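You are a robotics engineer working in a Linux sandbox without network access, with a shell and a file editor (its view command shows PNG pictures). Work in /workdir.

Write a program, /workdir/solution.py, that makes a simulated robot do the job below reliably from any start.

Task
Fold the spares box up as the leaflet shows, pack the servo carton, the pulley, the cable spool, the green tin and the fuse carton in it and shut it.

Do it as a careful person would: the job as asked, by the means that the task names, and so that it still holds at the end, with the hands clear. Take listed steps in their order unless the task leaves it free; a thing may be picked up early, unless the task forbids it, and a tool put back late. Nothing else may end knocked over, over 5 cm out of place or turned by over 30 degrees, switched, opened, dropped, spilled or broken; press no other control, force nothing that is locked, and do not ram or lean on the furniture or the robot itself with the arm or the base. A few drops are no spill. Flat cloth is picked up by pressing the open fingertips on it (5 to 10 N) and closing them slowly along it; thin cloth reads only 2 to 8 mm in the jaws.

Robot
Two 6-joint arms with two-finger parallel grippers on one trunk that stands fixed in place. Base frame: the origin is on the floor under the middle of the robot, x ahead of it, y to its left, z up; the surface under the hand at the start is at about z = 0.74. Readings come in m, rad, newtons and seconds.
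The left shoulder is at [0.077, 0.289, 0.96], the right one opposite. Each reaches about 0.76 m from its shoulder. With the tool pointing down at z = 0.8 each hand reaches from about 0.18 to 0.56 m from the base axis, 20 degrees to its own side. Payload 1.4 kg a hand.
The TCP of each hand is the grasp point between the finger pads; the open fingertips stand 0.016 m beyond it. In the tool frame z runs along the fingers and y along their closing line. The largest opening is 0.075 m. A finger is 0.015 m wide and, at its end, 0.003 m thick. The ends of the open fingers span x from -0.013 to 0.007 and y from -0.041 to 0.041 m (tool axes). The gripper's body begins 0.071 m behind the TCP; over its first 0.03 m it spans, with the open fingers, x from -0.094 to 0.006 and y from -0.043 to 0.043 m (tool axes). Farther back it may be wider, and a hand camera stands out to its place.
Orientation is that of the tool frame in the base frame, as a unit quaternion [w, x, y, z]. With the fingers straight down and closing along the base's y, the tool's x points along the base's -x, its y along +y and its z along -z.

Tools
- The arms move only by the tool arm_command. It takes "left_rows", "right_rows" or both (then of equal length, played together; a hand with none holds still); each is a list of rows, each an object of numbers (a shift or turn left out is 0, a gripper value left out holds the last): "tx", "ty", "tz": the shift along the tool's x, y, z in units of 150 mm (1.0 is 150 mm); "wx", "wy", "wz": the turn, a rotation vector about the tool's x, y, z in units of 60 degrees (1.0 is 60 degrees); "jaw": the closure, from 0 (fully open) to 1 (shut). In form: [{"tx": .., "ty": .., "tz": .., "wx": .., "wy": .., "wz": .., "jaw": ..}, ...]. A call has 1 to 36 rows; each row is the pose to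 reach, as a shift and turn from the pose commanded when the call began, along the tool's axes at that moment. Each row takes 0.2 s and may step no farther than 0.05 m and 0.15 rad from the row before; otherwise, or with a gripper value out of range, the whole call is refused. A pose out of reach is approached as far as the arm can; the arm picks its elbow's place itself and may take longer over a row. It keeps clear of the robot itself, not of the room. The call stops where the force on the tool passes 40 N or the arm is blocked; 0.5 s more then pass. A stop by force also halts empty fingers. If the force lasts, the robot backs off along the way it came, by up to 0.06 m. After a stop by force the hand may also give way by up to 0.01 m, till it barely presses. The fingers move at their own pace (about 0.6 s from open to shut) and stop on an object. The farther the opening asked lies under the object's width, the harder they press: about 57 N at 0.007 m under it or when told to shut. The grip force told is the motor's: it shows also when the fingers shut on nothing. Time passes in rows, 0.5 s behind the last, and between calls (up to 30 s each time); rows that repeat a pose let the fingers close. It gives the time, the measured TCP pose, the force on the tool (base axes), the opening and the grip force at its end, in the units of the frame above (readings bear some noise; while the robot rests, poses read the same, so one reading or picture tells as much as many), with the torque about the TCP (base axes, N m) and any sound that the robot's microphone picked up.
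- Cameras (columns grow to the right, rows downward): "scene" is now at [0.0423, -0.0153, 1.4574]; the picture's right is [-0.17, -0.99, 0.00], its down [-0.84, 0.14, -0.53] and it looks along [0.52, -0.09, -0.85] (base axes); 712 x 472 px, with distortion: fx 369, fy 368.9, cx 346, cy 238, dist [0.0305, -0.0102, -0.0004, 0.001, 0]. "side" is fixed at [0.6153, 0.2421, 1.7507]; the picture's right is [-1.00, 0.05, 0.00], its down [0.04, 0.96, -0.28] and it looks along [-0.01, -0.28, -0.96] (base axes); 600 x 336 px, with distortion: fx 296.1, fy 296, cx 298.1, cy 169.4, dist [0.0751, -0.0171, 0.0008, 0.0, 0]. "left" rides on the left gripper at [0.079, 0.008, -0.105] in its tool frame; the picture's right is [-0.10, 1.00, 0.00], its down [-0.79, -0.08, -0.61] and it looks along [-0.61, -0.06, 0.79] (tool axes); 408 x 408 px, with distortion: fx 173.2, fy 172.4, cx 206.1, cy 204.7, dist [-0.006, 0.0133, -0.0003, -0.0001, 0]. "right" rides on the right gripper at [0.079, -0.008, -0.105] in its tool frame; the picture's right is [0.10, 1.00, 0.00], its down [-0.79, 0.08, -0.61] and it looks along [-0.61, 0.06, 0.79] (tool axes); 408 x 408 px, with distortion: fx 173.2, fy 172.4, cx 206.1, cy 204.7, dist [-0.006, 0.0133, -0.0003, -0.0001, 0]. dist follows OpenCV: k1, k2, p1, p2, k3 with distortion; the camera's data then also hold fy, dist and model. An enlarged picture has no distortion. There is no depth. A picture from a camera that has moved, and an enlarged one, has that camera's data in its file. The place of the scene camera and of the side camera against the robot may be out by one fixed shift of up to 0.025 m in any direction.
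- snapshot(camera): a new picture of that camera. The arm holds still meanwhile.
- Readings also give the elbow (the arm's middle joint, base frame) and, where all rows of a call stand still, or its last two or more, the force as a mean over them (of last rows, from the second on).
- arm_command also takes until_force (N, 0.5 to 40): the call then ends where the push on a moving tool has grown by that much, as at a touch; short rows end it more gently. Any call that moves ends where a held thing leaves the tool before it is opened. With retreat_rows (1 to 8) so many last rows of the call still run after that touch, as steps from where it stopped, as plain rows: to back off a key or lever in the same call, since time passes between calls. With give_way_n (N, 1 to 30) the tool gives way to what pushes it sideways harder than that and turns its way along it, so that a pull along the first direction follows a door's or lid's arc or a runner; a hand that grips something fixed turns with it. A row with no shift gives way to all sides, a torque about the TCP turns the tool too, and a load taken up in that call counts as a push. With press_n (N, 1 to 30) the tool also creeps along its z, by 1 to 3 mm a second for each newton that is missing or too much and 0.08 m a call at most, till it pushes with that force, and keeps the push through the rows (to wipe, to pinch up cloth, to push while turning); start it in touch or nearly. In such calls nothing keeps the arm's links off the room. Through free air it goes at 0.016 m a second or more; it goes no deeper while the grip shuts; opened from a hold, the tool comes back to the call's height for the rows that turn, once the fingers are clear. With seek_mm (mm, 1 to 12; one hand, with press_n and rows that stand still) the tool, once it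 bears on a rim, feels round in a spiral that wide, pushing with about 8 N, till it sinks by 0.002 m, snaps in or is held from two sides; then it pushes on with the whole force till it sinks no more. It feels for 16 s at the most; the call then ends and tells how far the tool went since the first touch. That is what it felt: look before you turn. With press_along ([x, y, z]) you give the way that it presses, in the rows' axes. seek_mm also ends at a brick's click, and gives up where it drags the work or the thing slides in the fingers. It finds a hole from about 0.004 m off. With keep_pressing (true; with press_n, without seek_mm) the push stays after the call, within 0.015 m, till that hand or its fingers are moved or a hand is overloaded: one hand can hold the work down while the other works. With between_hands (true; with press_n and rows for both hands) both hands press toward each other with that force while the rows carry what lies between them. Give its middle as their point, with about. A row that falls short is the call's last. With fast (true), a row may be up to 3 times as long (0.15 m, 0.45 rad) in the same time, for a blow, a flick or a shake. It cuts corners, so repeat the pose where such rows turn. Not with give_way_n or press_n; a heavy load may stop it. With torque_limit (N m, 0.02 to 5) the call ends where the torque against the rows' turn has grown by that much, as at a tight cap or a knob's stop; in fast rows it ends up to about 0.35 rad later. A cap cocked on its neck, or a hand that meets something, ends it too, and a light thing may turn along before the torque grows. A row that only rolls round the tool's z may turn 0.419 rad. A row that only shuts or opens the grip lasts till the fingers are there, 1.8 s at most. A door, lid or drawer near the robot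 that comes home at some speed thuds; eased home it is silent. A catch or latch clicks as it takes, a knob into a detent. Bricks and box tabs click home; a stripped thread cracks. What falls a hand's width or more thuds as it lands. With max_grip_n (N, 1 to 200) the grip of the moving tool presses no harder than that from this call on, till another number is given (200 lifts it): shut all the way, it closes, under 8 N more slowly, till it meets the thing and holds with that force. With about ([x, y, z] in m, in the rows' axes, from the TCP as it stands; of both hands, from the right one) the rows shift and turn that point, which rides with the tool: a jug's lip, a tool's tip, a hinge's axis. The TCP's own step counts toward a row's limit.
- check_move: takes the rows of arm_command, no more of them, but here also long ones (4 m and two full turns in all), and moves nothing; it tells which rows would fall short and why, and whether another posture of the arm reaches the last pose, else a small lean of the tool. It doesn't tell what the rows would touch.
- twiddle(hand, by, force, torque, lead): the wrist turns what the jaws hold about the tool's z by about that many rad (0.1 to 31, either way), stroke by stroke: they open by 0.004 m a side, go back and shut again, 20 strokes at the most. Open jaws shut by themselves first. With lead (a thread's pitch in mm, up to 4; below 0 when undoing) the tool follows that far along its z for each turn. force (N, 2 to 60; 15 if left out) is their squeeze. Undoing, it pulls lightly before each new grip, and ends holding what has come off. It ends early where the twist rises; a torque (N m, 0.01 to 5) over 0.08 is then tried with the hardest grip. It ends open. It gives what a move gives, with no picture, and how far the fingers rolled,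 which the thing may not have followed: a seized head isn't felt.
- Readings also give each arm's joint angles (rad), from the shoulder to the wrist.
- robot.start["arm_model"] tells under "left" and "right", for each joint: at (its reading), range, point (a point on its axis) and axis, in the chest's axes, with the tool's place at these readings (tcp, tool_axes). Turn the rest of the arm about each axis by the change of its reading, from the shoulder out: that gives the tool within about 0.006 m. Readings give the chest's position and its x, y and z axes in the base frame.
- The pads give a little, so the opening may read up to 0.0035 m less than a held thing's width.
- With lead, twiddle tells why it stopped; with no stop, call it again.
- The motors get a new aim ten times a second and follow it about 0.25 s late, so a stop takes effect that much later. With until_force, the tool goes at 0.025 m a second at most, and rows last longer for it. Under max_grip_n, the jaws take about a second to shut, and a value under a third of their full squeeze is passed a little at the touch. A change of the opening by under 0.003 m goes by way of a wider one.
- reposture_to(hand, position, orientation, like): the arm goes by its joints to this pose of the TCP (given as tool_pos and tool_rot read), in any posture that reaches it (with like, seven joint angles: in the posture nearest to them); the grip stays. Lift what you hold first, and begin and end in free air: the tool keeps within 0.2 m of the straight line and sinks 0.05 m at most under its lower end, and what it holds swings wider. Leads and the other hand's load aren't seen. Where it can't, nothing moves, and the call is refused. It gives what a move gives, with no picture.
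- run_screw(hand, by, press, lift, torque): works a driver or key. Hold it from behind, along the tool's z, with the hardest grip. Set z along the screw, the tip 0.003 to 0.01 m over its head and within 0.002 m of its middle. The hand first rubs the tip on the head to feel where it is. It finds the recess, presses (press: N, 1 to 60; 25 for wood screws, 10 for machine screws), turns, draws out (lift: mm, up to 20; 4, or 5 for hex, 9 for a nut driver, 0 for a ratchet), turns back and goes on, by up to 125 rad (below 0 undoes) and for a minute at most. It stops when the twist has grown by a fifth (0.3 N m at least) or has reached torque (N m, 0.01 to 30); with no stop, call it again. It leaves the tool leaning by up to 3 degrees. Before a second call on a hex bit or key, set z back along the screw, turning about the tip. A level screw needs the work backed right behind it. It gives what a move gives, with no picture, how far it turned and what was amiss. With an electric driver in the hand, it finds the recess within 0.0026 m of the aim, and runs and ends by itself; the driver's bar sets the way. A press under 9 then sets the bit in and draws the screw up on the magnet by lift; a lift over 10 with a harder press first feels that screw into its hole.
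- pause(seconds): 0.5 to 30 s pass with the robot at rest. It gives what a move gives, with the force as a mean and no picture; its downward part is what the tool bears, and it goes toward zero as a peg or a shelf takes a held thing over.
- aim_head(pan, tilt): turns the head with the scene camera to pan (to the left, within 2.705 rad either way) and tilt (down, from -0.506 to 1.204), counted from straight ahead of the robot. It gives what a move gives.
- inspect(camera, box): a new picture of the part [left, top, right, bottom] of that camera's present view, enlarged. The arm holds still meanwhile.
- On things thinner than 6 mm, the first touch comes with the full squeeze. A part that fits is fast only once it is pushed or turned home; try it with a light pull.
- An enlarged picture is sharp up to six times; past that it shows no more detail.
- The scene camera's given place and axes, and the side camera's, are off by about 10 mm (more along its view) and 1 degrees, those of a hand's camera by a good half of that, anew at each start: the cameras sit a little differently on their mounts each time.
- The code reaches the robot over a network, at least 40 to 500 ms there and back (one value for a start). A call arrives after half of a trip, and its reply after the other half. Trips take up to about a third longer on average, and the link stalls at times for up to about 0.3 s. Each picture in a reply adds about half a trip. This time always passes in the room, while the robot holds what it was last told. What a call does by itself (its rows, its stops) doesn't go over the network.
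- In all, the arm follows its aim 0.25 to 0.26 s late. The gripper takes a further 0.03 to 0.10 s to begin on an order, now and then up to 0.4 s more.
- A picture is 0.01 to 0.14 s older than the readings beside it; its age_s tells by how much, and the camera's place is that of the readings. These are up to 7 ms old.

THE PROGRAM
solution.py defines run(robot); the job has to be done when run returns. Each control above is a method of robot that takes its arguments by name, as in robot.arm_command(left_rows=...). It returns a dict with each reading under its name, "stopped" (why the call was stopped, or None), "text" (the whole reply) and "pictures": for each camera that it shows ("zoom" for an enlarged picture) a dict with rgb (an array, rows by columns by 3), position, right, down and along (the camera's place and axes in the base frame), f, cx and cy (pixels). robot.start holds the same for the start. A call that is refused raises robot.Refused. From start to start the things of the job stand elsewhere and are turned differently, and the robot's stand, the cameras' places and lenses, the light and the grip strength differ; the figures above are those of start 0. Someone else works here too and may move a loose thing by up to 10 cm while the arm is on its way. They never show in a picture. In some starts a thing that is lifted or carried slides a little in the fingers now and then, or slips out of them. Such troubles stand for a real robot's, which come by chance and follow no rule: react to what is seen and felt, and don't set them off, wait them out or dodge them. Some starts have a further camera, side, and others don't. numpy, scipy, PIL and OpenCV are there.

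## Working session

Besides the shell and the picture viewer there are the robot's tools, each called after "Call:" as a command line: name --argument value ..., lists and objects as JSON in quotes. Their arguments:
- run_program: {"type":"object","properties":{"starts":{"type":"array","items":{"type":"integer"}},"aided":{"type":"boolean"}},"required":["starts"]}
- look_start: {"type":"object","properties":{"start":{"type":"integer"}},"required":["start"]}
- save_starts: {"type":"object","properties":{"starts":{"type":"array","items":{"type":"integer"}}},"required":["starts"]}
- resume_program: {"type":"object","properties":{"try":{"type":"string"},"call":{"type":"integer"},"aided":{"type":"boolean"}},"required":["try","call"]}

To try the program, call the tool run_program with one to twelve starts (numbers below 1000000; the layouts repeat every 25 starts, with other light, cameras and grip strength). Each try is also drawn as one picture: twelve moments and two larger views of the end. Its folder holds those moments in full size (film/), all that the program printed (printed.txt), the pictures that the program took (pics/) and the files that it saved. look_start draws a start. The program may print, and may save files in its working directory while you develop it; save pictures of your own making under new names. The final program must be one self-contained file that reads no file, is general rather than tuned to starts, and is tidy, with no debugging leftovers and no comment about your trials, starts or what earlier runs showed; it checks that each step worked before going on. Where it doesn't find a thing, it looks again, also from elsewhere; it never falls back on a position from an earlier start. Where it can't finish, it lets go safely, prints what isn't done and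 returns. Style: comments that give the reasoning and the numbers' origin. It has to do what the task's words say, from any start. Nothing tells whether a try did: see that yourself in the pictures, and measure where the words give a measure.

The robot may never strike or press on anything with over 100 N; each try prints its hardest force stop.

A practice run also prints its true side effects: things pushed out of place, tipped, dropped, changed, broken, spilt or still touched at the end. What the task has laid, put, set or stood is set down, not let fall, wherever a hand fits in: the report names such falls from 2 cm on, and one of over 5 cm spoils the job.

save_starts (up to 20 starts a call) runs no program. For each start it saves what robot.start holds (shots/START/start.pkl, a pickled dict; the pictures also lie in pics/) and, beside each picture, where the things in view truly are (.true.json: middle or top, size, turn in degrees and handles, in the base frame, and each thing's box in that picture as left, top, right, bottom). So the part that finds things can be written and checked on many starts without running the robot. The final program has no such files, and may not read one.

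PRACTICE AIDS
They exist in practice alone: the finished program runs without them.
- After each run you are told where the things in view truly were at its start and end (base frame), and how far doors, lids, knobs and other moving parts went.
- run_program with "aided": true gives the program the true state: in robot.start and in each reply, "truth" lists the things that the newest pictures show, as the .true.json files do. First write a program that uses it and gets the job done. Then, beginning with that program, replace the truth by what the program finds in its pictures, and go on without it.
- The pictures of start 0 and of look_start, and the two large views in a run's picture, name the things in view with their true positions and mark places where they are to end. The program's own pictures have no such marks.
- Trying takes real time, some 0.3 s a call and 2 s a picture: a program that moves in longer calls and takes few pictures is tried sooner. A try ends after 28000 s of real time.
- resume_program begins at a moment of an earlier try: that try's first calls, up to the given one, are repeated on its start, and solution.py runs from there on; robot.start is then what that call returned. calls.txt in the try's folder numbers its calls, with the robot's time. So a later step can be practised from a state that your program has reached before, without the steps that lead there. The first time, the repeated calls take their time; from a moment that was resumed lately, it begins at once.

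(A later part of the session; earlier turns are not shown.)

```bash
cd /workdir/dev; cat p7_job.py
```

```text
# ---------------------------------------------------------------- the job

# A step that scores this much is done where the box stands.
EASY = 14.0
# How often one move may fail before the job is given up.
PATIENCE = 7
# The moves in the leaflet's order; those of one group may go in any order.
FOLDS = (SIDES, EARS, ['top'], ['front'], ['back'], TUCKS)
PACKING = (['things'], THINGS, ['count'], ['tray'], ['lid'])
# The wings have to go in by themselves, which takes a rest of 86 degrees; the flap is to stay springy.
TUCKED = {'left wing': 86, 'right wing': 86, 'flap': 47}
# What the moves are called that aren't named after a panel or a thing.
CHORES = {'floor': 'standing the box level', 'things': 'finding the things', 'count': 'counting the things', 'tray': 'putting the tray back'}


class Job:
    def __init__(self, rig):
        self.rig, self.angles = rig, {}
        self.box = self.room = self.scene = None
        self.done, self.failures, self.move, self.rolled = set(), {}, None, False
        # Where the things were last seen, and where those that are packed stand in the box.
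        self.things, self.packed = {}, {}
        # The tray's pose now and at the start, and whether it has been drawn from there.
        self.tray, self.home, self.drawn = None, None, False

    # ------------------------------------------------------------ looking

    def look_round(self):
        """Finds the blank, calibrates the arms and the scene camera on it, and maps the room."""
        rig, starts = self.rig, {hand: [Key(arm.at, 75)] for hand, arm in self.rig.arms.items()}
        for pan, tilt in ((0.0, 1.0), (-0.15, 0.92), (0.15, 1.05), (0.0, 0.85)):
            rig.take(rig.robot.aim_head(pan=pan, tilt=tilt))
            # The arms hide parts of the table, so it is seen with them in two places.
            pictures = [rig.picture('scene')]
            rig.play({hand: [Key(parked(hand), 75)] for hand in SIDE}, step=40, hold=1)
            for _ in range(2):
                try:
                    return self.survey(pictures)
                except Failed as failure:
                    why = failure
                    log('FAILED', why)
                    self.park()
            rig.play(starts, step=40, hold=1)
        raise why

    def survey(self, pictures):
        rig, camera = self.rig, pictures[0].told
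        pictures.append(rig.picture('scene'))
        pictures[0].cast = pictures[-1].cast
        before = find_blank(pictures[-1], camera)
        if before is None:
            raise Failed('the blank is not in view')
        box = camera @ inverse(before.camera)
        box = on_table(*box[:2, 3], yaw_of(box))
        # Till the camera is calibrated, things may stand 35 mm from where they seem to.
        self.room = Room(pictures, camera, box, doubt=35)
        self.box = calibrate(rig, self.room, box, pictures)
        pictures.append(rig.picture('scene'))
        after = fit_box(pictures[-1], before.camera, spread(25, 1.5), widest=5)
        corners = [pictures[-1].flat(apply(inverse(fit.camera), RIM[::100])) for fit in (before, after)]
        if after.share < 0.7 or np.abs(corners[0] - corners[1]).max() > 2.5:
            raise Failed('the blank was moved meanwhile')
        self.scene = self.box @ after.camera
        self.room = Room(pictures, self.scene, self.box)
        self.tray = self.home = self.room.tray

    def fit(self, hand, doubt, guesses=({},)):
        """Lays the model over what a hand camera sees, from the best of these guesses at the creases in doubt."""
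        camera, picture = self.rig[hand].camera, self.rig.picture(hand)
        doubt = {**{k: 6.0 for k, a in self.angles.items() if a and a != 90}, **doubt}
        # The things' colours would be taken for those of card and table.
        for name, T in self.packed.items():
            picture.hide(apply(inverse(camera) @ self.box @ T, THINGS[name].corners(CARD)))
        if self.rig[hand].load is not None:
            picture.hide(apply(inverse(camera) @ self.rig[hand].at, self.rig[hand].load))

        def best_fit(box):
            guess = inverse(box) @ camera
            cov = level_play(guess, 8, 3) + spread(1.0, 0.4)
            return max((fit_box(picture, guess, cov, {**self.angles, **more}, doubt, widest=14) for more in guesses), key=lambda fit: fit.count)

        fit = best_fit(self.box)
        if fit.share < 0.75:
            box = search_box(picture, camera, {**self.angles, **guesses[0]}, self.box)
            fit = max(fit, fit if box is None else best_fit(box), key=lambda fit: fit.count)
        log('   fit', hand, fit.count, round(fit.share, 2), *[f"{''.join(w[0] for w in k.split())}{fit.angles[k]:.0f}({fit.doubt[k]:.0f})" for k in doubt if fit.doubt[k] < 0.8 * doubt[k]])
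        return fit

    def refresh(self, hand, doubt=None, guesses=({},)):
        """Measures the box's place, and the creases in doubt, from the hand camera as it stands."""
        arm, key, fit = self.rig[hand], self.rig[hand].key, self.fit(hand, doubt or {}, guesses)
        # From close by, little of the outline may stand out against the table; from higher up there is more.
        if not fit.good:
            self.rise(hand, arm.at[2, 3] - TABLE_Z + 90)
            fit = self.fit(hand, doubt or {}, guesses)
            if not fit.good:
                raise Failed('the box does not look as it should')
        # Keep the spot under the fingers exact when the pose is laid flat on the table.
        seen = arm.camera @ inverse(fit.camera)
        spot = apply(inverse(seen), [*arm.at[:2, 3], TABLE_Z])
        self.box = on_table(*(arm.at[:3, 3] - rot(UP, yaw_of(seen)) @ spot)[:2], yaw_of(seen))
        log('   box', self.box[:2, 3], round(yaw_of(self.box), 1))
        if arm.key is not key:
            self.rig.move(hand, key, hold=1)
        return fit

    def view(self, spot, distance, sights=(-UP,)):
        """Brings a hand camera to look at a spot (in the box frame); returns that hand."""
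        ways = Ways(viewpoints(np.asarray(spot, float), distance, np.array(sights)), box_points(self.angles, also=self.shapes()))
        choice = choose(self.rig, self.room, self.box, ways)
        if choice is None:
            raise Failed('no hand can get a view there')
        self.park(other(choice.hand))
        self.go(choice.hand, choice.way.keys[0].within(self.box))
        return choice.hand

    def shapes(self):
        """The shapes that the box may spring or fall into at this stage, its last known one first."""
        if 'lid' in self.angles:
            shapes = [{'back': back, 'lid': lid} for back, lid in ((33, 0), (50, 25), (53, 50), (70, 70), (85, 85), (88, 92))]
        elif 'back' in self.angles:
            bends = ((33, 0), (42, 0), (0, 33), (15, 18)) + ((0, 15), (0, 0)) * ('back' not in self.done)
            shapes = [{'floor': floor, 'back': back} for floor, back in bends]
        elif 'top' in self.angles and 'front' not in self.done:
            bends = ((0, 25, 0), (15, 28, 0), (38, 28, 0)) + ((52, 45, 8), (52, 52, 45), (52, 48, 63), (89, 76, 104)) * self.rolled
            shapes = [dict(zip(('front', 'top', 'inner'), bend)) for bend in bends]
        else:
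            shapes = []
        return [{**self.angles, **shape} for shape in [{}, *shapes]]

    def relocate(self):
        """Finds the box with the scene camera, and measures it anew from above."""
        picture = self.rig.picture('scene')
        for near in (self.box, None):
            found = []
            for shape in self.shapes():
                box = search_box(picture, self.scene, shape, near)
                if box is not None:
                    guess = inverse(box) @ self.scene
                    found.append((fit_box(picture, guess, level_play(guess, 8, 3) + spread(1.0, 0.2), shape, widest=5).count, box, shape))
            if found:
                _, self.box, self.angles = max(found, key=lambda match: match[0])
                try:
                    return self.measure(self.view([0, 50, 0], 330))
                except Failed:
                    self.park()
        raise Failed('the box cannot be found')

    def measure(self, hand):
        """Measures every crease that is free to move and can be made out."""
        self.measure_shape(hand)
        doubt = {name: 15.0 for name, angle in self.angles.items() if angle != 90 and name in (*SIDES, *EARS, *TUCKS)}
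        fit = self.refresh(hand, doubt)
        self.angles.update({name: max(0.0, fit.angles[name]) for name in doubt if fit.doubt[name] < 4})
        # What has been knocked flat again is folded anew, so long as the box is empty and may be tipped.
        if not self.packed:
            self.done -= {name for name, least in TUCKED.items() if self.angles.get(name, 0) < least - 12}

    def measure_shape(self, hand):
        """Finds out which of its possible shapes the box is in."""
        shapes = self.shapes()
        names = [name for name in ('front', 'top', 'inner', 'floor', 'back', 'lid') if len({shape.get(name) for shape in shapes}) > 1]
        fit = self.refresh(hand, dict.fromkeys(names, 10), shapes)
        self.angles.update({name: max(0.0, fit.angles.get(name, 0)) for name in names})
        if 'floor' in names:
            # Either the floor stands tipped or the lid is in the air.
            bend = max(fit.angles['floor'] + fit.angles['back'], 0)
            self.angles.update({'floor': bend, 'back': 0} if self.angles['floor'] > 20 else {'floor': 0, 'back': bend})

    # ------------------------------------------------------------ getting about

    def go(self, hand, key):
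        walls, back = box_points(self.angles), inverse(np.eye(4) if self.box is None else self.box)
        travel(self.rig, self.room, hand, key, lambda points: walls.query(apply(back, points))[0])

    def park(self, *hands):
        for hand in hands or SIDE:
            if np.abs(gap(self.rig[hand].key.T, parked(hand))[:3]).max() > 10:
                self.go(hand, Key(parked(hand)))

    def rise(self, hand, height):
        """Lifts a hand to this height over the table. An arm at full stretch can do so only if it draws in as well."""
        arm = self.rig[hand]
        inwards, lift = unit((shoulder(hand) - arm.at[:3, 3]) * [1, 1, 0]), TABLE_Z + height - arm.at[2, 3]
        ends = [pose(inwards * mm + UP * lift * part) @ arm.at for part in (1, 0.6, 0.3) for mm in range(0, 61, 10)]
        if lift > 5:
            self.rig.move(hand, max(ends, key=lambda T: min(0.03, arm.model.slack(arm.model.joints_for(T)))), step=12, hold=1)

    def clear(self):
        """Lets go of whatever the hands touch, lifts them off the work and parks them."""
        for hand, arm in self.rig.arms.items():
            if arm.load is not None:
                self.put_aside(hand)
            arm.trim, low = np.zeros(6), arm.at[2, 3] < TABLE_Z + 110
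            self.rig.move(hand, *[Key(arm.at, min(75.0, arm.width + 25 * low) if arm.width > 1 else 0)] * 3)
            # The lid reaches up to 140 mm when it lifts off the table.
            self.rise(hand, 150 if 'back' in self.angles else 110)
            if arm.adrift:
                self.rig.jump(hand, arm.key.T)
        self.park()

    def take_hold(self, hand, key, grip=200):
        """Comes down to a key in the box frame, and either grips the wall there or presses on the card."""
        # A side that isn't locked yet leans outwards, so the fingers come down further out.
        side = max(SIDES, key=lambda name: PANELS[name][1][0] * key.T[0, 3])
        lean = max(0, 45 * cos(self.angles[side]) - 8) if key.jaw == ASTRIDE else 0
        rig, over, key = self.rig, key.within(self.box @ pose(np.sign(key.T[0, 3]) * lean * EX)), key.within(self.box)
        rig.move(hand, over.raised(40), over.raised(8), key.raised(0), step=14)
        if key.jaw == ASTRIDE:
            rig.grip(hand, 0, 5, max_grip_n=grip)
            # The card reads 2 mm between the pads.
            if rig[hand].width < 1:
                raise Failed(f'the {hand} hand missed the side wall')
        # In some postures the joints' friction reads as 20 N and trips the force stop; a lighter press has to do then.
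        for part in (1, 0.75, 0.55):
            stopped = rig.move(hand, Key(key.T, 0 if key.jaw == ASTRIDE else key.jaw, key.load[:3] * part), step=14, hold=1)
            T(self, hand, 'holds')
            if not stopped:
                return
        raise Failed(f'the {hand} hand could not take hold of the box')

    def let_go(self, hand, jaw, rise=70):
        key = self.rig[hand].key.raised(0)
        self.rig.move(hand, key, *[key.with_jaw(jaw)] * 3, key.raised(rise).with_jaw(jaw), hold=1)

    def strayed(self, planned):
        """How far any part of the card lies from where it would with the box at this pose."""
        return np.linalg.norm(apply(self.box, RIM[::100]) - apply(planned, RIM[::100]), axis=1).max()

    def look_again(self, hand, planned, doubt):
        fit = self.refresh(hand, doubt)
        if self.strayed(planned) > 45:
            raise Failed('the box is not where it was')
        return fit

    def begin(self, choice, doubt=None):
        """Brings the hand over its work and looks at it, with the other one parked or holding the box."""
        hand, helper, planned = choice.hand, other(choice.hand), self.box
        if choice.helps:
            self.park(hand)
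            self.go(helper, choice.helps[0].keys[0].within(self.box))
            self.look_again(helper, planned, doubt)
            self.take_hold(helper, choice.helps[0].keys[1])
        else:
            self.park(helper)
        self.go(hand, choice.way.keys[0].within(self.box))
        return self.look_again(hand, planned, doubt)

    def end(self, choice):
        self.let_go(other(choice.hand), choice.helps[0].keys[1].jaw)

    def slide(self, path):
        """Drags the box along these poses, taking a new grip where an arm's range ends."""
        rig = self.rig
        while len(path) > 1:
            best, grips = None, slide_grips(self.angles, (0, -15, 15, -30, 30), (0, -30, 30))
            for hand, arm in rig.arms.items():
                margins = np.minimum.accumulate(grips.margins(arm.model, self.room, path))
                values = np.where(margins >= TIGHT, margins - grips.cost + 4 * np.arange(len(path))[:, None], -np.inf)
                values[0], values[-1] = -np.inf, values[-1] + 8
                end, way = np.unravel_index(values.argmax(), values.shape)
                if values[end, way] > (best.score if best else -np.inf):
                    best, last = Choice(values[end, way], hand, grips.ways[way]), end
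            if best is None:
                raise Failed('no hand can slide the box on')
            hand, key = best.hand, best.way.keys[1]
            self.begin(best)
            self.take_hold(hand, key, 40)
            # The table's friction is 0.4 of the press.
            drag = -0.4 * key.load[2] * unit(path[last][:3, 3] - path[0][:3, 3] + 1e-6)
            if rig.move(hand, *[Key(box @ key.T, None, key.load[:3] + drag) for box in path[1:last + 1]], step=12, turn=4, hold=1):
< truncated lines 274-385 >
...s tilt, or None if it was stopped."""
        rig, arm, press = self.rig, self.rig[hand], s.press

        def span(tilt):
            rise = min(length, s.inset * sin(max(tilt, 0)) + length * sin(rest))
            return s.inset * cos(tilt) + max(1.5, math.sqrt(length ** 2 - rise ** 2))

        # The jaws take up their slack under a light press, since tips that slide under load trip the
        # force stop. The squeeze acts against the pinning tip's friction, about half of the press.
        reach, shove = span(0), press / 4 if rest < 15 else 0
        if (rig.move(hand, s.key(-3, 75, press=0, above=8), s.key(-3, 75, press=0, above=3), s.key(-3, 75, press=0),
                     *[s.key(-3, 75, press=6)] * 2, *[s.key(-3, reach, reach - 2, press=6)] * 4, s.key(-3, reach, reach - 2, press=press / 1.5),
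                     *[s.key(-3, reach, reach - 2, shove=shove)] * 2, *[s.key(-3, reach, reach - 9, shove=shove)] * 2,
                     step=14, max_grip_n=0.46 * press + shove / 2)):
            T(self, hand, 'stopped')
            return None
        short = min(0.0, arm.width + 1.5 - span(0))
        stopped = rig.move(hand, *[s.key(t, span(t), span(t) + short - 9, shove=shove) for t in tilts])
        T(self, hand, f'stroke {span(tilts[-1]):.0f}')
        return None if stopped else tilts[-1]

    def press_over(self, hand, s, bend):
        """Presses a standing flap over, with the inner tip far enough in for the flap's edge to pass."""
        rig = self.rig
        angles = np.linspace(90, bend, 6)
        if not rig.move(hand, s.key(0, 75, press=0, above=8), s.key(0, 75, press=0), *[s.key(0, 75, press=10)] * 2,
                        *[s.over(a, min(s.press, a / 7)) for a in angles], step=3, turn=4, hold=1, max_grip_n=20):
            rig.pause(SET)
        T(self, hand, f'over {bend:.0f}')
        rig.move(hand, s.over(120, 10), s.over(90, 8), s.key(10, 75, press=4), step=6)

    def crease(self, name, choice, length, least, bend=None):
        """Folds a flap that lies on the table till it rests at 'least' degrees or more.

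        With a bend, it is stood up and then pressed over that far at least once; a bend of 0 only stands it up.
        """
        rig, hand, s = self.rig, choice.hand, choice.way.straddle
        creases = {name: 15, 'inner': 10} if name == 'top' else {name: 15}
        self.angles.setdefault(name, 0.0)
        up, closing = bend is not None, 22 if name == 'flap' else 34
        fit, presses, best, idle = self.begin(choice, creases), 0, 0, 0
        planned = self.box
        for _ in range(14):
            self.angles.update({k: max(0.0, fit.angles[k]) for k in creases})
            rest = self.angles[name] + 0.87 * self.angles['inner'] if name == 'top' else self.angles[name]
            log('  rest', round(rest), changes(rig.reply))
            # Pressing it over again adds less each time, so the demand eases.
            if rest >= least - 2 * max(presses - 1, 0) and (presses or not bend):
                return
            # Each stroke that slips off drags the box along by up to 15 mm, so another way is tried before it meets something.
            idle, best = idle + 1 if rest < best + 1.5 else 0, max(best, rest)
            if idle > (0 if presses > 2 else 4) or self.strayed(planned) > 50:
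                break
            if bend and rest > 50:
                s = s.moved(min(1.45 * length, 71 - length * cos(rest)), self.box)
                rig.move(hand, s.key(0, 75, press=0, above=55), s.key(0, 75, press=0, above=20))
                self.press_over(hand, s, bend)
                self.angles[name], presses = bend * KEPT, presses + 1
            else:
                s = s.moved(min(68.5 - length * cos(rest), 75 - length), self.box)
                rig.move(hand, s.key(0, 75, press=0, above=55), s.key(-3, 75, press=0, above=20))
                # While the flap is flat, only the pad's last 3 mm bear on it, so that stroke is short. The
                # wall top shares its bend with the inner wall, and needs a long one to keep any of it.
                tilts = (0, 3, 6, 10, 14, 18) if rest < 6 else (2, 8, 13, 19, 25, 30)
                tilt = self.stroke(hand, s, length, rest, tilts if up else (*tilts, tilts[-1] / 2 + 18, 37)) or 0
                if not tilt:
                    s.press = 19.0
                self.angles[name] = min(rest + 15, 45) if up else self.angles[name] + 8
                # Under about 25 degrees of rest, closing the jaws only drags the box along.
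                if up and tilt and rest > 22 and not rig.move(hand, s.closed(min(30, closing)), s.closed(closing), step=3, hold=2):
                    self.angles[name] = 60
                if tilt and (self.angles[name] == 60 or not up):
                    rig.pause(SET / 2)
                    T(self, hand, 'held')
                rig.move(hand, s.key(tilt, 75, press=8), s.key(tilt / 3, 75, press=0, above=3))
            rig.move(hand, *[s.key(0, 75, press=0, above=mm) for mm in (8, 15, 35, 70)], hold=1)
            if name in TUCKS:
                self.measure_shape(hand)
            fit = self.refresh(hand, creases, [{}, {name: rest}])
        raise Failed(f'the {name} would not fold')

    def ear(self, name, choice):
        rig, hand, side = self.rig, choice.hand, PANELS[name][0]
        self.angles.setdefault(name, 0.0)
        self.angles[side] = min(self.begin(choice).angles[side], 89)
        keys = [key.within(self.box) for key in ear_keys(name, self.angles[side], choice.way.lean, choice.way.rolls, 10)[0]]
        stopped = rig.move(hand, keys[0].raised(50), *keys, hold=1)
        T(self, hand, 'bent')
        if stopped or rig[hand].lag > 18:
            raise Failed(f'the {name} jammed')
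        rig.settle(hand, within=2.5)
        rig.pause(SET)
        T(self, hand, 'held')
        rig.move(hand, keys[9].raised(0), keys[8].raised(0), keys[8].raised(60), hold=1)
        self.end(choice)
        # An ear that is well in hardly shows against the card behind it. Seen along the side wall, it
        # may even pass for one that has sprung back; then a look from over the floor's middle decides.
        for again in (False, True):
            fit = self.refresh(self.view([0, 0, 0], 300) if again else hand, {name: 15}, [{name: angle} for angle in (88, 45, 0)])
            T(self, hand, 'left')
            self.angles[name] = fit.angles[name] if fit.doubt[name] < 5 else 88
            if self.angles[name] >= 65:
                return
        raise Failed(f'the {name} sprang back')

    def front(self, choice):
        """Raises the front wall, rolls its top and the inner wall over the ears, and gets the tabs into their slots."""
        self.begin(choice)
        for _ in range(3):
            if self.angles.get('front', 0) < 27:
                self.raise_front(choice.hand, choice.way.shape)
        if self.angles['front'] < 27:
            raise Failed('the front wall would not stay up')
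        clicks = self.rig.clicks
        self.roll_front(choice.hand, choice.way.shape)
        locked = self.lock_front(choice, clicks + 2)
        if not locked:
            raise Failed('the tabs did not click home')
        self.angles.update(LEAVES['front'])

    def raise_front(self, hand, shape):
        rig, keys = self.rig, [key.within(self.box) for key in front_keys(RAISE, *shape)]
        rig.move(hand, keys[0].raised(50), keys[0], step=12, hold=1, max_grip_n=200)
        rig.settle(hand)
        if rig.move(hand, *keys[1:], step=6, hold=1):
            raise Failed('the front wall would not rise')
        T(self, hand, 'lift')
        rig.pause(SET / 2)
        start = front_keys(ROLL, *shape)[0].within(self.box)
        rig.move(hand, *[key.raised(0).with_jaw(30) for key in keys[-2:3:-1]], keys[4].raised(50).with_jaw(30), start.raised(40), hold=1)
        self.measure_shape(hand)
        T(self, hand, 'lifted')

    def astride(self, shape, z, opening, press=0.0):
        return front_keys([(-71 + opening / 2, z, 0, -press, 0, opening)], *shape)[0].within(self.box)

    def roll_front(self, hand, shape):
        """Ends with the doubled wall between the fingers, near its foot."""
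        rig, arm = self.rig, self.rig[hand]
        keys = [key.within(self.box) for key in front_keys(roll_path(self.angles), *shape)]
        rig.move(hand, keys[0].raised(40), keys[0], step=12, hold=1, max_grip_n=200)
        rig.settle(hand)
        self.rolled = True
        for key in keys[1:-3]:
            if rig.move(hand, key, step=8, hold=1):
                raise Failed('the front wall would not roll')
            tab(self, hand, 'key')
        for _ in range(7):
            rig.move(hand, *keys[-3:-1], step=6, hold=1)
            height = arm.at[2, 3] - TABLE_Z
            tab(self, hand, 'down')
            # High up, a squeeze bends the inner wall down, so that the hand gets lower next time. Low down,
            # the tabs scrape over the floor, and they jam there unless the hand rises as it closes.
            rig.move(hand, self.astride(shape, min(height - 4, 38) if height > 25 else max(height + 8, 15), 10), step=3, hold=2)
            tab(self, hand, 'closed')
            if height <= 25 and arm.width < 15:
                return
            rig.move(hand, keys[-3].raised(height - 31), step=6)
        raise Failed('the inner wall would not go down')

    def lock_front(self, choice, clicks):
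        """Squeezes the doubled wall while the other hand presses on its top. Tells whether both tabs have clicked."""
        rig, hand, helper, shape = self.rig, choice.hand, other(choice.hand), choice.way.shape

        # A squeeze draws the tabs over their slots, but its friction keeps them from sinking; so it is eased in turns.
        def squeeze(*forces):
            for force in forces:
                rig.move(hand, self.astride(shape, 13, 10, 5).with_jaw(0 if force else 13), step=3, hold=6, max_grip_n=force or 200)
                tab(self, hand, f'SQUEEZE {force}')

        squeeze(0, 20)
        self.end(choice)
        self.box = pose(self.box[:3, 1] * (self.box[:3, 1] @ (rig[hand].at - rig[hand].key.T)[:3, 3])) @ self.box
        self.go(helper, choice.helps[1].keys[0].within(self.box))
        # Only a press on the top's inner edge counts, and the two hands may disagree by some millimetres on where
        # that is. The tabs click while the top still slopes by 10 degrees, so it is pressed twice in any case.
        for inwards in (0, 4, -3, 7):
            key = choice.helps[1].keys[1].within(self.box @ pose(inwards * EY))
            rig.move(helper, key.raised(12), hold=1)
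            rig.settle(helper)
            rig.move(helper, key.raised(2), *[key.raised(0).towards(key, part) for part in (0.3, 0.6, 1)], step=4, hold=4)
            tab(self, helper, 'PRESSED')
            squeeze(0, 30, 0, 200, 0, 20)
            rig.move(helper, key.raised(0), key.raised(12), hold=1)
            if inwards and rig.clicks >= clicks:
                break
        rig.move(helper, key.raised(45), hold=1)
        above = Key(rig[hand].at).raised(TABLE_Z + 87 - rig[hand].at[2, 3])
        for jaw in (13, ASTRIDE):
            rig.grip(hand, jaw, 2, max_grip_n=200)
        rig.move(hand, above.with_jaw(ASTRIDE), hold=1)
        tab(self, hand, 'left')
        return rig.clicks >= clicks

    def tip(self, choice):
        """Takes the floor through some angles by a side wall. It may turn in the pinch; then it is put back."""
        rig, hand, G, turns = self.rig, choice.hand, choice.way.G, choice.way.turns
        self.begin(choice)
        key, bend = tipping(G, turns[0]).with_jaw(30).within(self.box), self.angles.get('floor', 0) + self.angles.get('back', 0)
        rig.move(hand, key.raised(50), key.raised(0), hold=1)
        rig.settle(hand, within=2.5)
        rig.grip(hand, 0, 6, max_grip_n=200)
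        for start, deg in zip(turns, turns[1:]) if rig[hand].width > 1 else ():
            rig.move(hand, *[tipping(G, a).within(self.box) for a in np.linspace(start, deg, 9)[1:]], turn=5, hold=1)
            T(self, hand, f'tipped {deg}')
            self.angles.update({'floor': deg, 'back': max(bend - deg, 0)})
            if deg == max(turns):
                rig.pause(SET)
            elif deg > start:
                fit = self.fit(hand, {'floor': 10}, [{'floor': deg * part} for part in (1, 0.6, 0.2)])
                if fit.angles['floor'] + 3 * fit.doubt['floor'] < deg - 8:
                    rig.move(hand, *[tipping(G, a).within(self.box) for a in np.linspace(deg, deg - fit.angles['floor'], 4)], turn=5)
                    break
        self.let_go(hand, 30)
        self.angles.setdefault('back', 0.0)
        self.measure_shape(hand)
        T(self, hand, 'left')

    def back(self, choice):
        """Bends the back wall's crease by tipping the floor up. It has to keep 26 degrees for a finger to get behind the lid."""
        self.tip(choice)
        if self.angles['floor'] + self.angles['back'] < 26:
            raise Failed('the back wall would not stay bent')

    def lay_down(self, choice):
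        self.tip(choice)
        if self.angles['floor']:
            raise Failed('the box would not stand level')

    def shut(self, choice):
        """Swings the lid over, tucks its flap in and presses it home, and then looks whether it stays."""
        rig, rear, front = self.rig, choice.hand, other(choice.hand)
        log('shut', ints(10 * choice.way.R[:, 1]), ints(10 * choice.way.R[:, 2]), ints(10 * choice.helps[0].R[:, 1]), ints(10 * choice.helps[0].R[:, 2]), {k: round(self.angles.get(k, 0)) for k in ('back', 'lid', 'flap')})
        doubt = {'back': 10, 'lid': 5 if 'lid' in self.angles else 1}
        self.angles.setdefault('lid', 0.0)
        # From behind the lid there is little to see, so only the front hand looks.
        self.park(front)
        self.go(rear, choice.way.keys[0].within(self.box))
        self.go(front, choice.helps[0].keys[0].within(self.box))
        fit = self.look_again(front, self.box, doubt)
        back, lid = (max(0.0, fit.angles[name]) for name in ('back', 'lid'))
        hands = LidHands(rig, self.box, rear, choice.way.R, choice.helps[0].R)
        hands.j = self
        if back + lid <= AJAR:
            # This is where it springs to if it is let go on the way.
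            self.angles.update(back=53, lid=50)
            try:
                hands.swing(back, lid)
                hands.tuck(poise(lid))
            except Failed:
                hands.back_off()
                raise
        hands.press_home()
        self.angles.update(back=88, lid=92)
        # From the side, a lid that gapes by 2 degrees stands out against the table.
        self.measure_shape(self.view([0, -40, 40], 290, [rot(EY, deg) @ -UP for deg in (-42, 42)]))
        if self.angles['back'] + self.angles['lid'] < 175:
            raise Failed('the lid does not stay shut')
```

```bash
cd /workdir/dev; sed -n 272,388p p7_job.py
```

```text
            drag = -0.4 * key.load[2] * unit(path[last][:3, 3] - path[0][:3, 3] + 1e-6)
            if rig.move(hand, *[Key(box @ key.T, None, key.load[:3] + drag) for box in path[1:last + 1]], step=12, turn=4, hold=1):
                raise Failed('the box would not slide')
            T(self, hand, f'slid {last}/{len(path) - 1}')
            self.box, path = path[last], path[last:]
            rig.move(hand, Key(rig[hand].at))
            self.let_go(hand, key.jaw)
            (self.measure_shape if self.angles.get('floor') else self.refresh)(hand)

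    def pending(self):
        """The groups of moves that are left."""
        folds, packing = ([[name for name in group if name not in self.done] for group in stage] for stage in (FOLDS, PACKING))
        # Folding the wings and the flap may leave the floor tipped up.
        groups = folds + [['floor'] * bool(folds[-1] or self.angles.get('floor'))] + packing
        return [group for group in groups if group]

    def next_move(self):
        """The easiest of the next moves and how to do it; the box is slid to a better place first if that helps."""
        names, *later = self.pending()
        steps = {name: self.packing(name) if name in THINGS else plan_step(name, self.angles) for name in names}
        for name, step in steps.items():
            for ways in (step.ways, *step.helps):
                ways.shuffle(self.failures.get(name, 0))

        def easiest():
            choices = {name: step.choose(self.rig, self.room, self.box) for name, step in steps.items()}
            # The box fills up as it is packed, so there the hardest thing goes first.
            self.move = (min if names[0] in THINGS else max)(names, key=lambda name: choices[name].score if choices[name] else -np.inf)
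            return choices[self.move]

        choice = easiest()
        # The flat blank has nothing to grip, so it is slid as little as may be; a lid that is down covers the walls.
        flat, covered = all(self.angles.get(side, 0) <= 55 for side in SIDES), self.angles.get('back', 0) + self.angles.get('lid', 0) > 145
        if not covered and (choice is None or choice.score < (3 if flat or self.move in THINGS else EASY)):
            path, scores = self.better_place(steps, [] if flat else later, flat, choice is None)
            if path is not None and (choice is None or (scores.min() if self.move in THINGS else scores.max()) > choice.score + 2):
                self.slide(path)
                choice = easiest()
        if choice is None:
            raise Failed(f'no hand can get at the {self.move}')
        log('==', self.move, choice.hand, round(choice.score), 'cost', round(choice.way.cost, 1), [(round(w.cost, 1), w.keys[1].jaw) for w in choice.helps], 't', round(self.rig.reply['time_s']))
        return choice

    def better_place(self, steps, later, flat, needed):
        """The path to the best place for some steps (name -> Step) and the two groups after them, and the steps' scores there."""
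        ahead, then = dict(self.angles), []
        for group in [steps] + [group for group in later if group[0] in LEAVES][:2]:
            then += [plan_step(name, ahead) for name in group if group is not steps]
            for name in group:
                ahead.update(LEAVES.get(name, {}))
        # On a crowded table the few good places may lie between those tried first. Only if there is
        # none at all is the box squeezed through gaps where it may brush something.
        for least, stride, enough in ((3, 2, 2), (3, 1, -np.inf), (-8, 1, -np.inf))[:2 + needed]:
            slides = (Shifts if flat else Slides)(self.rig, self.room, self.box, self.angles, slide_grips(self.angles, (0, -30, 30), (0,)), least, stride)
            path, scores = best_place(self.rig, self.room, slides, list(steps.values()), then, 0.1 if flat else 0.004)
            if scores.max() > enough:
                break
            then = []
        return path, scores

    def work(self):
        """Does all moves. After a failure the hands are cleared and the box is measured anew."""
        lost, chores = False, {'things': self.get_ready, 'count': self.count_things, 'tray': self.put_back_tray}
        while self.pending():
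            try:
                if lost:
                    self.clear()
                    self.relocate()
                    lost = False
                self.move = self.pending()[0][0]
                if self.move in chores:
                    chores[self.move]()
                else:
                    self.do(self.next_move())
                self.done.add(self.move)
                keep(self.move.replace(' ', '_'), self)
            except Failed as failure:
                self.failures[self.move], lost = self.failures.get(self.move, 0) + 1, True
                if self.move in THINGS:
                    self.done.discard('things')
                log('FAILED', failure, changes(self.rig.reply))
                if self.failures[self.move] > PATIENCE:
                    raise
                print(f'Trying again, since {failure}.')

    def withdraw(self):
        """Leaves the place in order, however far the job has got."""
        for tidy in (self.clear, self.put_back_tray, self.clear) if self.room else ():
            try:
                tidy()
            except Exception as failure:
                print(f'While clearing up: {failure!r}.')

    def do(self, choice):
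        name = self.move
        if name in SIDES:
            self.crease(name, choice, 45, 77.5, 145)
        elif name in TUCKS:
            self.crease(name, choice, 35.2 if name == 'flap' else 36.2, TUCKED[name], 0 if name == 'flap' else 165)
            self.rise(choice.hand, 150)
            self.measure_shape(choice.hand)
        elif name in EARS:
            self.ear(name, choice)
        elif name in THINGS:
            self.pack(name, choice)
        elif name == 'top':
            self.crease(name, choice, 50.4, 22)
        else:
            {'front': self.front, 'back': self.back, 'floor': self.lay_down, 'lid': self.shut}[name](choice)

    # ------------------------------------------------------------ folding

    def stroke(self, hand, s, length, rest, tilts):
        """Lifts a flap from its rest by tilting the hand. Returns the hand's tilt, or None if it was stopped."""
        rig, arm, press = self.rig, self.rig[hand], s.press

        def span(tilt):
```

```bash
cd /workdir/dev; grep -n "def travel" -A75 p4_room.py p5_plan.py p4_cal.py | cut -d- -f3- | cut -c1-170 | head -110; grep -n "def parked" -A8 p*.py | cut -c1-170
```

```text
p5_plan.py:240:def travel(rig, room, hand, key, walls=None):
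    arm = rig[hand]
    arm.trim = np.zeros(6)
    jaw = arm.key.jaw if key.jaw is None else key.jaw
    for attempt in range(2):
        if attempt and arm.load is not None:
            break
        if attempt:
            rig.jump(hand, arm.at)
        if not rig.move(hand, *[Key(T, jaw) for T in route(rig, room, hand, key.T, max(jaw, arm.width), walls)],
                        step=40.0, turn=7.5, hold=1):
            if arm.adrift:
                rig.jump(hand, key.T)
            return
    raise Failed(f'the {hand} hand met something on its way')


# ---------------------------------------------------------------- where to put the box
# No one place on the table suits all folds, so the box is slid about between them. These are the places
# (x, y, yaw) that are considered; as a rule, every second one along each axis is tried for working at.

PLACES = np.stack(np.meshgrid(np.arange(200.0, 561, 20), np.arange(-340.0, 261, 20), np.arange(-180.0, 180, 10), indexing='ij'), -1)
# Points of the box that have to stay over the table, and by how much.
FEET, FOOTING = np.array([[0.0, 0, 0], [-90, 110, 0], [90, 110, 0], [0, 240, 0]]), np.array([40.0, -15, -15, 0])


def outline(*shapes):
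    """Points on the rims of all panels, for each of these sets of angles."""
    found = []
    for angles in shapes:
        poses = panel_poses(angles)
        found += [apply(poses[name], np.concatenate([mid_plane(PANELS[name][3]), RIM[RIM_OWNER == k][::45]])) for k, name in enumerate(PANELS)]
    found = np.concatenate(found)
    return found[np.unique(np.round(found / 12), axis=0, return_index=True)[1]]


def box_margin(room, boxes, points):
    """The room that the box itself has. It may come closer to things than a hand, except to the tray, which a touch drags along."""
    # In batches, since all places at once would take over 1 GB of memory.
    if boxes.size > 16 * 400:
        return np.concatenate([box_margin(room, part, points) for part in np.array_split(boxes, 2)])
    footing = (on_map(room.support, apply_each(boxes, FEET)) - FOOTING).min(-1)
    points = apply_each(boxes, points)
    gaps = np.min([space.distance(points).min(-1) for space in (room, *room.reserved)] + [block.distance(points).min(-1) - 18 for block in room.blocks], axis=0)
    return np.minimum(np.minimum(gaps + 8, footing), AMPLE)


class Step:
    """A move as it is planned: its ways, those of the helping hand, and the box's shapes on the way."""

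    def __init__(self, ways, *shapes, helps=()):
        self.ways, self.helps, self.points = ways, helps, outline(*shapes)

    def choose(self, rig, room, box):
        margin = box_margin(room, box, self.points)
        choice = choose(rig, room, box, self.ways, self.helps) if margin > 0 else None
        if choice:
            choice.score -= (AMPLE - margin) / 3
        return choice

    def hopes(self, rig, room, boxes):
        """What the score can be at best at each box pose, from the joints' ranges alone."""
        margin, hopes = box_margin(room, boxes, self.points), np.full(len(boxes), -np.inf)
        fits = margin > 0
        for hand in SIDE if fits.any() else ():
            scores = self.ways.scores(rig[hand].model, None, boxes[fits])
            for task in self.helps:
                scores = np.minimum(scores, task.scores(rig[other(hand)].model, None, boxes[fits]))
            hopes[fits] = np.maximum(hopes[fits], scores)
        return hopes - (AMPLE - margin) / 3


class Slides:
    """The shortest slides from a box pose to all PLACES that leave it the 'least' room on the way.

    Ten degrees count as 30 mm, and tight spots many times over.
p5_plan.py:52:def parked(hand):
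p5_plan.py-53-    """Beside the work, out of the scene camera's view of it and of the other hand's way."""
p5_plan.py-54-    return pose([250, 280, 960] if hand == 'left' else [230, -480, 970], axes(-UP, [-1, 0, 0]))
p5_plan.py-55-
p5_plan.py-56-
p5_plan.py-57-PARKED = {hand: arm_balls(hand, joints_for(hand, parked(hand)), 75) for hand in SIDE}
p5_plan.py-58-
p5_plan.py-59-
p5_plan.py-60-def box_points(angles, without=(), also=()):
```

```bash
cd /workdir/dev; ls ../runs/079_start247/; grep -n "cannot reach" ../runs/079_start247/printed.txt | head; tail -30 ../runs/079_start247/printed.txt | cut -c1-200
```

```text
back.pkl
cable_spool.pkl
cal.pkl
calls.txt
count.pkl
film
film.png
flap.pkl
floor.pkl
front.pkl
fuse_carton.pkl
green_tin.pkl
left_back_ear.pkl
left_front_ear.pkl
left_side.pkl
left_wing.pkl
log.txt
pics
printed.txt
pulley.pkl
right_back_ear.pkl
right_front_ear.pkl
right_side.pkl
right_wing.pkl
servo_carton.pkl
solution.py
texts.txt
things.pkl
top.pkl
tray.pkl
8:Trying again, since the left arm cannot reach [ 226.  287. 1530.].
9:Trying again, since the left arm cannot reach [ 226.  287. 1528.].
10:Trying again, since the left arm cannot reach [ 228.  286. 1527.].
11:While clearing up: Failed('the left arm cannot reach [ 226.  287. 1526.]').
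Trying again, since the left back ear jammed.
Trying again, since the left back ear jammed.
Trying again, since the back wall would not stay bent.
Trying again, since TEST.
Trying again, since the lid does not stay shut.
Trying again, since the lid's flap would not go in.
Trying again, since the lid's flap would not go in.
Trying again, since the left arm cannot reach [ 226.  287. 1530.].
Trying again, since the left arm cannot reach [ 226.  287. 1528.].
Trying again, since the left arm cannot reach [ 228.  286. 1527.].
While clearing up: Failed('the left arm cannot reach [ 226.  287. 1526.]').
```

```bash
cd /workdir/dev; grep -n "def route" p5_plan.py; sed -n 150,240p p5_plan.py; grep -n "^--- 10[34][0-9]\|^10[34][0-9]" ../runs/079_start247/texts.txt | head; head -c 600 ../runs/079_start247/texts.txt
```

```text
199:def route(rig, room, hand, goal, jaw, walls=None):
        some.T, some.jaw, some.load, some.cost = self.T[which], self.jaw[which], self.load[which], self.cost[which]
        return some

    def balls(self, model, box, which):
        """The arm's balls as they truly are, and as the controller takes them to be."""
        q = model.joints_for(box @ self.T[which])
        return [arm_balls(model.hand, joints, self.jaw[which]) for joints in (q, self.sent(model, q, box, which))]


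class Choice:
    def __init__(self, score, hand, way, helps=()):
        self.score, self.hand, self.way, self.helps = score, hand, way, helps


def choose(rig, room, box, ways, helps=()):
    """The best hand and way at this box pose, with a way for each thing that the other hand has to do meanwhile.

    The score is the least room less the costs. Returns None if nothing leaves TIGHT.
    """
    best = None
    for hand, arm in rig.arms.items():
        margin, model, offers = ways.margins(arm.model, room, box[None])[0], rig[other(hand)].model, []
        order = [i for i in np.argsort(ways.cost - margin, kind='stable') if margin[i] >= TIGHT]
        for task in helps if order else ():
            left = task.margins(model, room, box[None])[0]
            free = np.nonzero(left >= TIGHT)[0]
            free = free[np.argsort((task.cost - left)[free], kind='stable')]
            # The cheapest ways are much alike, so some of the rest go with them.
            free = np.r_[free[:90], free[90::1 + len(free) // 90]]
            if not len(free):
                order = []
                break
            offers.append((task.only(free), left[free], task.balls(model, box, free)))
        for i in order[:12]:
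            score, picked = margin[i] - ways.cost[i], []
            if best and score <= best.score:
                break
            for task, left, balls in offers:
                # The controller itself keeps the arms about 8 mm further apart than the balls do.
                true, sent = (own[task.during] for own in ways.balls(arm.model, box, i))
                apart = np.minimum(between(balls[0], true).min(-1) - 4, between(balls[1][:, -1], sent) - 8)
                both = np.minimum(np.minimum(left, margin[i]), apart)
                scores = np.where(both >= TIGHT, both - ways.cost[i] - task.cost, -np.inf)
                score, picked = min(score, scores.max()), picked + [task.ways[scores.argmax()]]
            if score > (best.score if best else -np.inf):
                best = Choice(score, hand, ways.ways[i], picked)
    return best


def route(rig, room, hand, goal, jaw, walls=None):
    """Tool poses that take a hand to a goal through free air, straight in its joints or by one detour.

    walls(points) gives the distance to the box. A thing is carried low, so that it has not far to fall if it slips,
    but so that it passes the walls even if it has slid down to the fingertips.
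    """
    arm, partner, load = rig[hand], rig[other(hand)], rig[hand].load
    a, b = arm.model.joints_for(arm.key.T), arm.model.joints_for(goal)
    standing = arm_balls(partner.hand, partner.model.joints_for(partner.at), partner.width)

    def margin(q):
        balls, tips = arm_balls(hand, q, jaw), apply_each(chain(hand, q)[0], np.zeros((1, 3)) if load is None else load)
        room_left = np.minimum(np.minimum(room.margin(balls), between(balls, standing) - 8), 150 * arm.model.slack(q) + 10)
        tip_room = np.minimum(tips[..., 2] - TABLE_Z, room.distance(tips))
        if walls is not None:
            room_left = np.minimum(room_left, (walls(balls) + 8 - RADII).min(-1))
            tip_room = np.min([tip_room, *(walls(tips - mm * UP) for mm in ((0,) if load is None else (0, 15)))], axis=0)
        return np.minimum(room_left, tip_room.min(-1) - jaw / 4 - 5 if load is None else 2 * tip_room.min(-1))

    # Near its ends a route need have no more room than the ends themselves.
    s = np.linspace(0, 1, 13)[1:, None]
    ends = margin(np.array([a, b]))
    wanted = np.minimum(AMPLE, np.minimum(ends[0] - 2 + 3 * np.arange(24), ends[1] - 2 + 3 * np.arange(24)[::-1]))
    rng, best = np.random.default_rng(0), None
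    for count, width in ((1, 0.0), (60, 0.12), (150, 0.3), (400, 0.55)):
        part = rng.uniform(0.1, 0.9, (count, 1)) if width else np.array([[0.5]])
        via = a + part * (b - a) + rng.normal(size=(count, 6)) * width * [1, 1, 1, 1, 1, 2]
        q = np.concatenate([a + s * (via - a)[:, None], via[:, None] + s * (b - via)[:, None]], 1)
        lack = np.maximum(wanted - margin(q), 0).max(1)
        length = np.linalg.norm(via - a, axis=1) + np.linalg.norm(b - via, axis=1)
        i = np.argmin(lack + length)
        if best is None or lack[i] < best[0]:
            best = lack[i], q[i]
        if best[0] < 1:
            break
    if best[0] > AMPLE - TIGHT:
        raise Failed(f'the {hand} hand has no clear way to {np.round(goal[:3, 3])}')
    steps = int(np.clip(np.abs(np.diff(best[1], axis=0)).max(1).sum() / 0.26, 1, 12))
    return list(arm.model.foot(arm.model.x) @ chain(hand, best[1][np.linspace(-1, 23, 2 * steps + 1)[1:].round().astype(int)])[0])


def travel(rig, room, hand, key, walls=None):
1 time_s: 1.1
1 left_tool_pos: [0.3109, 0.2426, 0.9783]
1 left_tool_rot: [-0.002, -0.001, 1.0, -0.004]
1 left_ft_force: [-0.5, 0.7, -0.2]
1 left_wrist_torque: [-0.02, 0.01, -0.03]
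1 left_grip_width: 0.0749
1 left_grip_force: 0.1
1 left_joint angles: [0.188, 0.108, 0.0, 1.719, 1.316, 1.562, 0.188]
1 left_elbow: [0.1097, 0.2924, 1.2214]
1 right_tool_pos: [0.2701, -0.0476, 0.9799]
1 right_tool_rot: [0.003, 0.0, 1.0, 0.003]
1 right_ft_force: [0.2, 0.6, 0.8]
1 right_wrist_torque: [-0.03, 0.01, 0.02]
1 right_grip_width: 0.0751
1 right_grip_force: 0.0
1 right_joint angles: [0.782, 0.325, 0.0, 1.447, 
```

View /workdir/runs/079_start247/film.png

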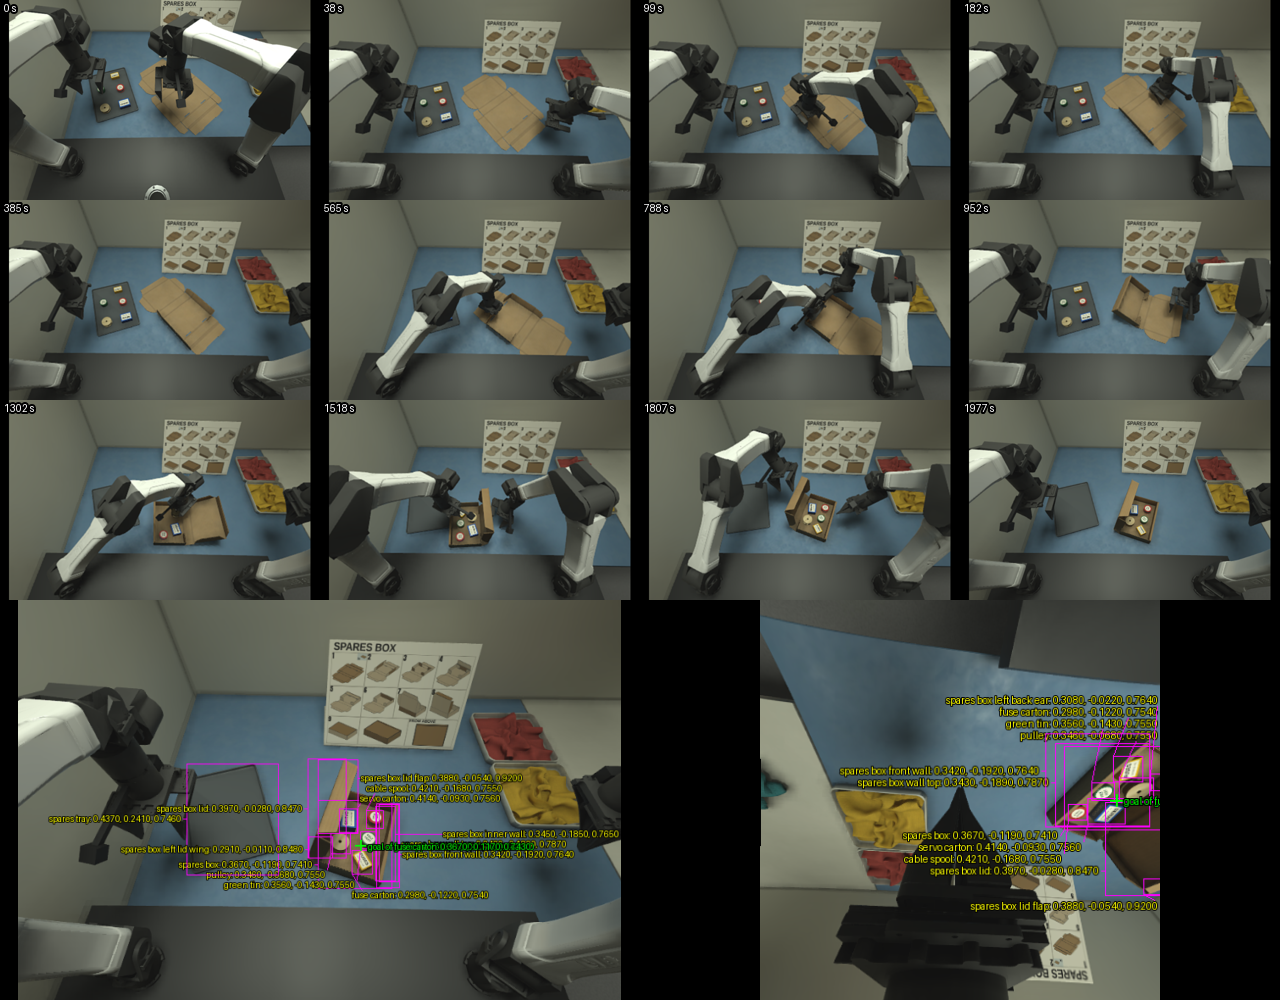

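```bash
cd /workdir/dev; cat base.py; grep -h "^10\(3[6-9]\|[4-7][0-9]\) left_\(tool_pos\|joint\)" ../runs/079_start247/texts.txt | paste - - | cut -c1-140 | awk 'NR%1==0' | tail -36; tail -25 ../runs/079_start247/log.txt | cut -c1-200
```

```text
for f in('p1_geom','p2_box','p3_rig','p4_room','p5_plan','p4_cal','p6_fold','p6_lid','p6_things','p7_job+p8_pack','d0','e3'):exec(compile(''.join(open('/workdir/dev/'+n+'.py').read() for n in f.split('+')),f,'exec'))
import json,time,sys
def log(*a): print(*a)
def things(s,cam='scene'): return {t['name']:t for t in json.load(open(f'/workdir/shots/{s}/pics/000_{cam}.true.json'))['things']}
def start(s): return pickle.load(open(f'/workdir/shots/{s}/start.pkl','rb'))
def survey(s):
    d=sorted(glob.glob(f'/workdir/runs/05[23]_start{s}/cal.pkl'))
    if not d: return None
    A,_,m=pickle.load(open(d[-1],'rb'))
    g=Rig.__new__(Rig);g.arms={}
    for h,(dd,mo,x) in A.items():
        a=g.arms[h]=Arm.__new__(Arm);a.__dict__.update(dd);a.model=ArmModel(h,mo);a.model.x=x;k=dd['key'];a.key=Key(k[0],k[1],k[2][:3],k[2][3:]);a.load=None
    ps=[]
    for p in m['pics']: q=Picture.__new__(Picture);q.__dict__.update(p);ps.append(q)
    m['pics']=ps;m['dir']=os.path.dirname(d[-1])
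    return g,m
def room_of(s,m):
    f=f'/tmp/room{s}.pkl'
    if not os.path.exists(f): pickle.dump({k:v for k,v in Room(m['pics'],m['cam'],m['B']).__dict__.items() if k not in('field','blocks')},open(f,'wb'))
    return load_room(pickle.load(open(f,'rb')))
def draw(room,B=None,angles={}):
    h=room.height;im=np.zeros(h.shape+(3,),'u1');im[room.support>0]=(200,120,60);im[np.min([b.distance(at_height(CELLS)) for b in room.blocks]+[h*0+9],axis=0)<0]=(0,200,0);im[h>=60]=(0,0,160);im[h>=150]=(0,0,255);im[h>=999]=(255,255,255)
    if B is not None: im[shadow(pose([0,0,1e6]),B,angles)>0]=(80,160,220)
    im[CELLS[...,0]<165]//=2
    return np.ascontiguousarray(im[::-1,::-1])
def sheet(ims,cols,name='a.png'):
    while len(ims)%cols: ims.append(ims[0]*0)
    cv2.imwrite('/workdir/dev/'+name,np.vstack([np.hstack(ims[i:i+cols]) for i in range(0,len(ims),cols)]))
def state(run,s,name):
    class R: start={};Refused=Exception
    j,g=job(R,run,s,name);return j,g
1035 off at(44 47) lag(3 2 11) F(-1 0)  box(9 -7 2 0) b85.7 l79.6 hinge(73 46) f87.7 at(-65 83) tip(-74 49) r6 gap-118.4 
FAILED the lid's flap would not go in bw=86 lf=88 l=80 box (368 -117 741 -19 0)
FAILED the left arm cannot reach [ 226.  287. 1530.] l=55 lf=78 bw=66 box (367 -119 741 -18 0)
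FAILED the left arm cannot reach [ 226.  287. 1528.] 
FAILED the left arm cannot reach [ 228.  286. 1527.] 
FAILED the left arm cannot reach [ 226.  287. 1527.] 
miss [3.  5.2 7.6 9.6]
   tray (430 270 100)
== draw left 25 (-5 -35) 8
1062 rim at(-42 270 6) lag(-2 -1 -1) w3.6 F(-1 0 2) bw=51 l=47 
1064 drawn at(-20 241 6) lag(-1 -1 -1) w3.6 F(1 2 2)  
   tray (425 240 108)
CRASH 305, in go
    travel(self.rig, self.room, hand, key, lambda points: walls.query(apply(back, points))[0])
  File "solution.py", line 1170, in travel
    if not rig.move(hand, *[Key(T, jaw) for T in route(rig, room, hand, key.T, max(jaw, arm.width), walls)],
                    step=40.0, turn=7.5, hold=1):
  File "solution.py", line 716, in move
    return self.play({hand: keys}, **options)
  File "solution.py", line 670, in play
    ends = {h: (rows[h][-1][0], self[h].order(key)) for h, key in goals.items()}
  File "solution.py", line 623, in order
    raise Failed(f'the {self.hand} arm cannot reach {np.round(key.T[:3, 3])}')
<run_path>.Failed: the left arm cannot reach [ 226.  287. 1527.]
```

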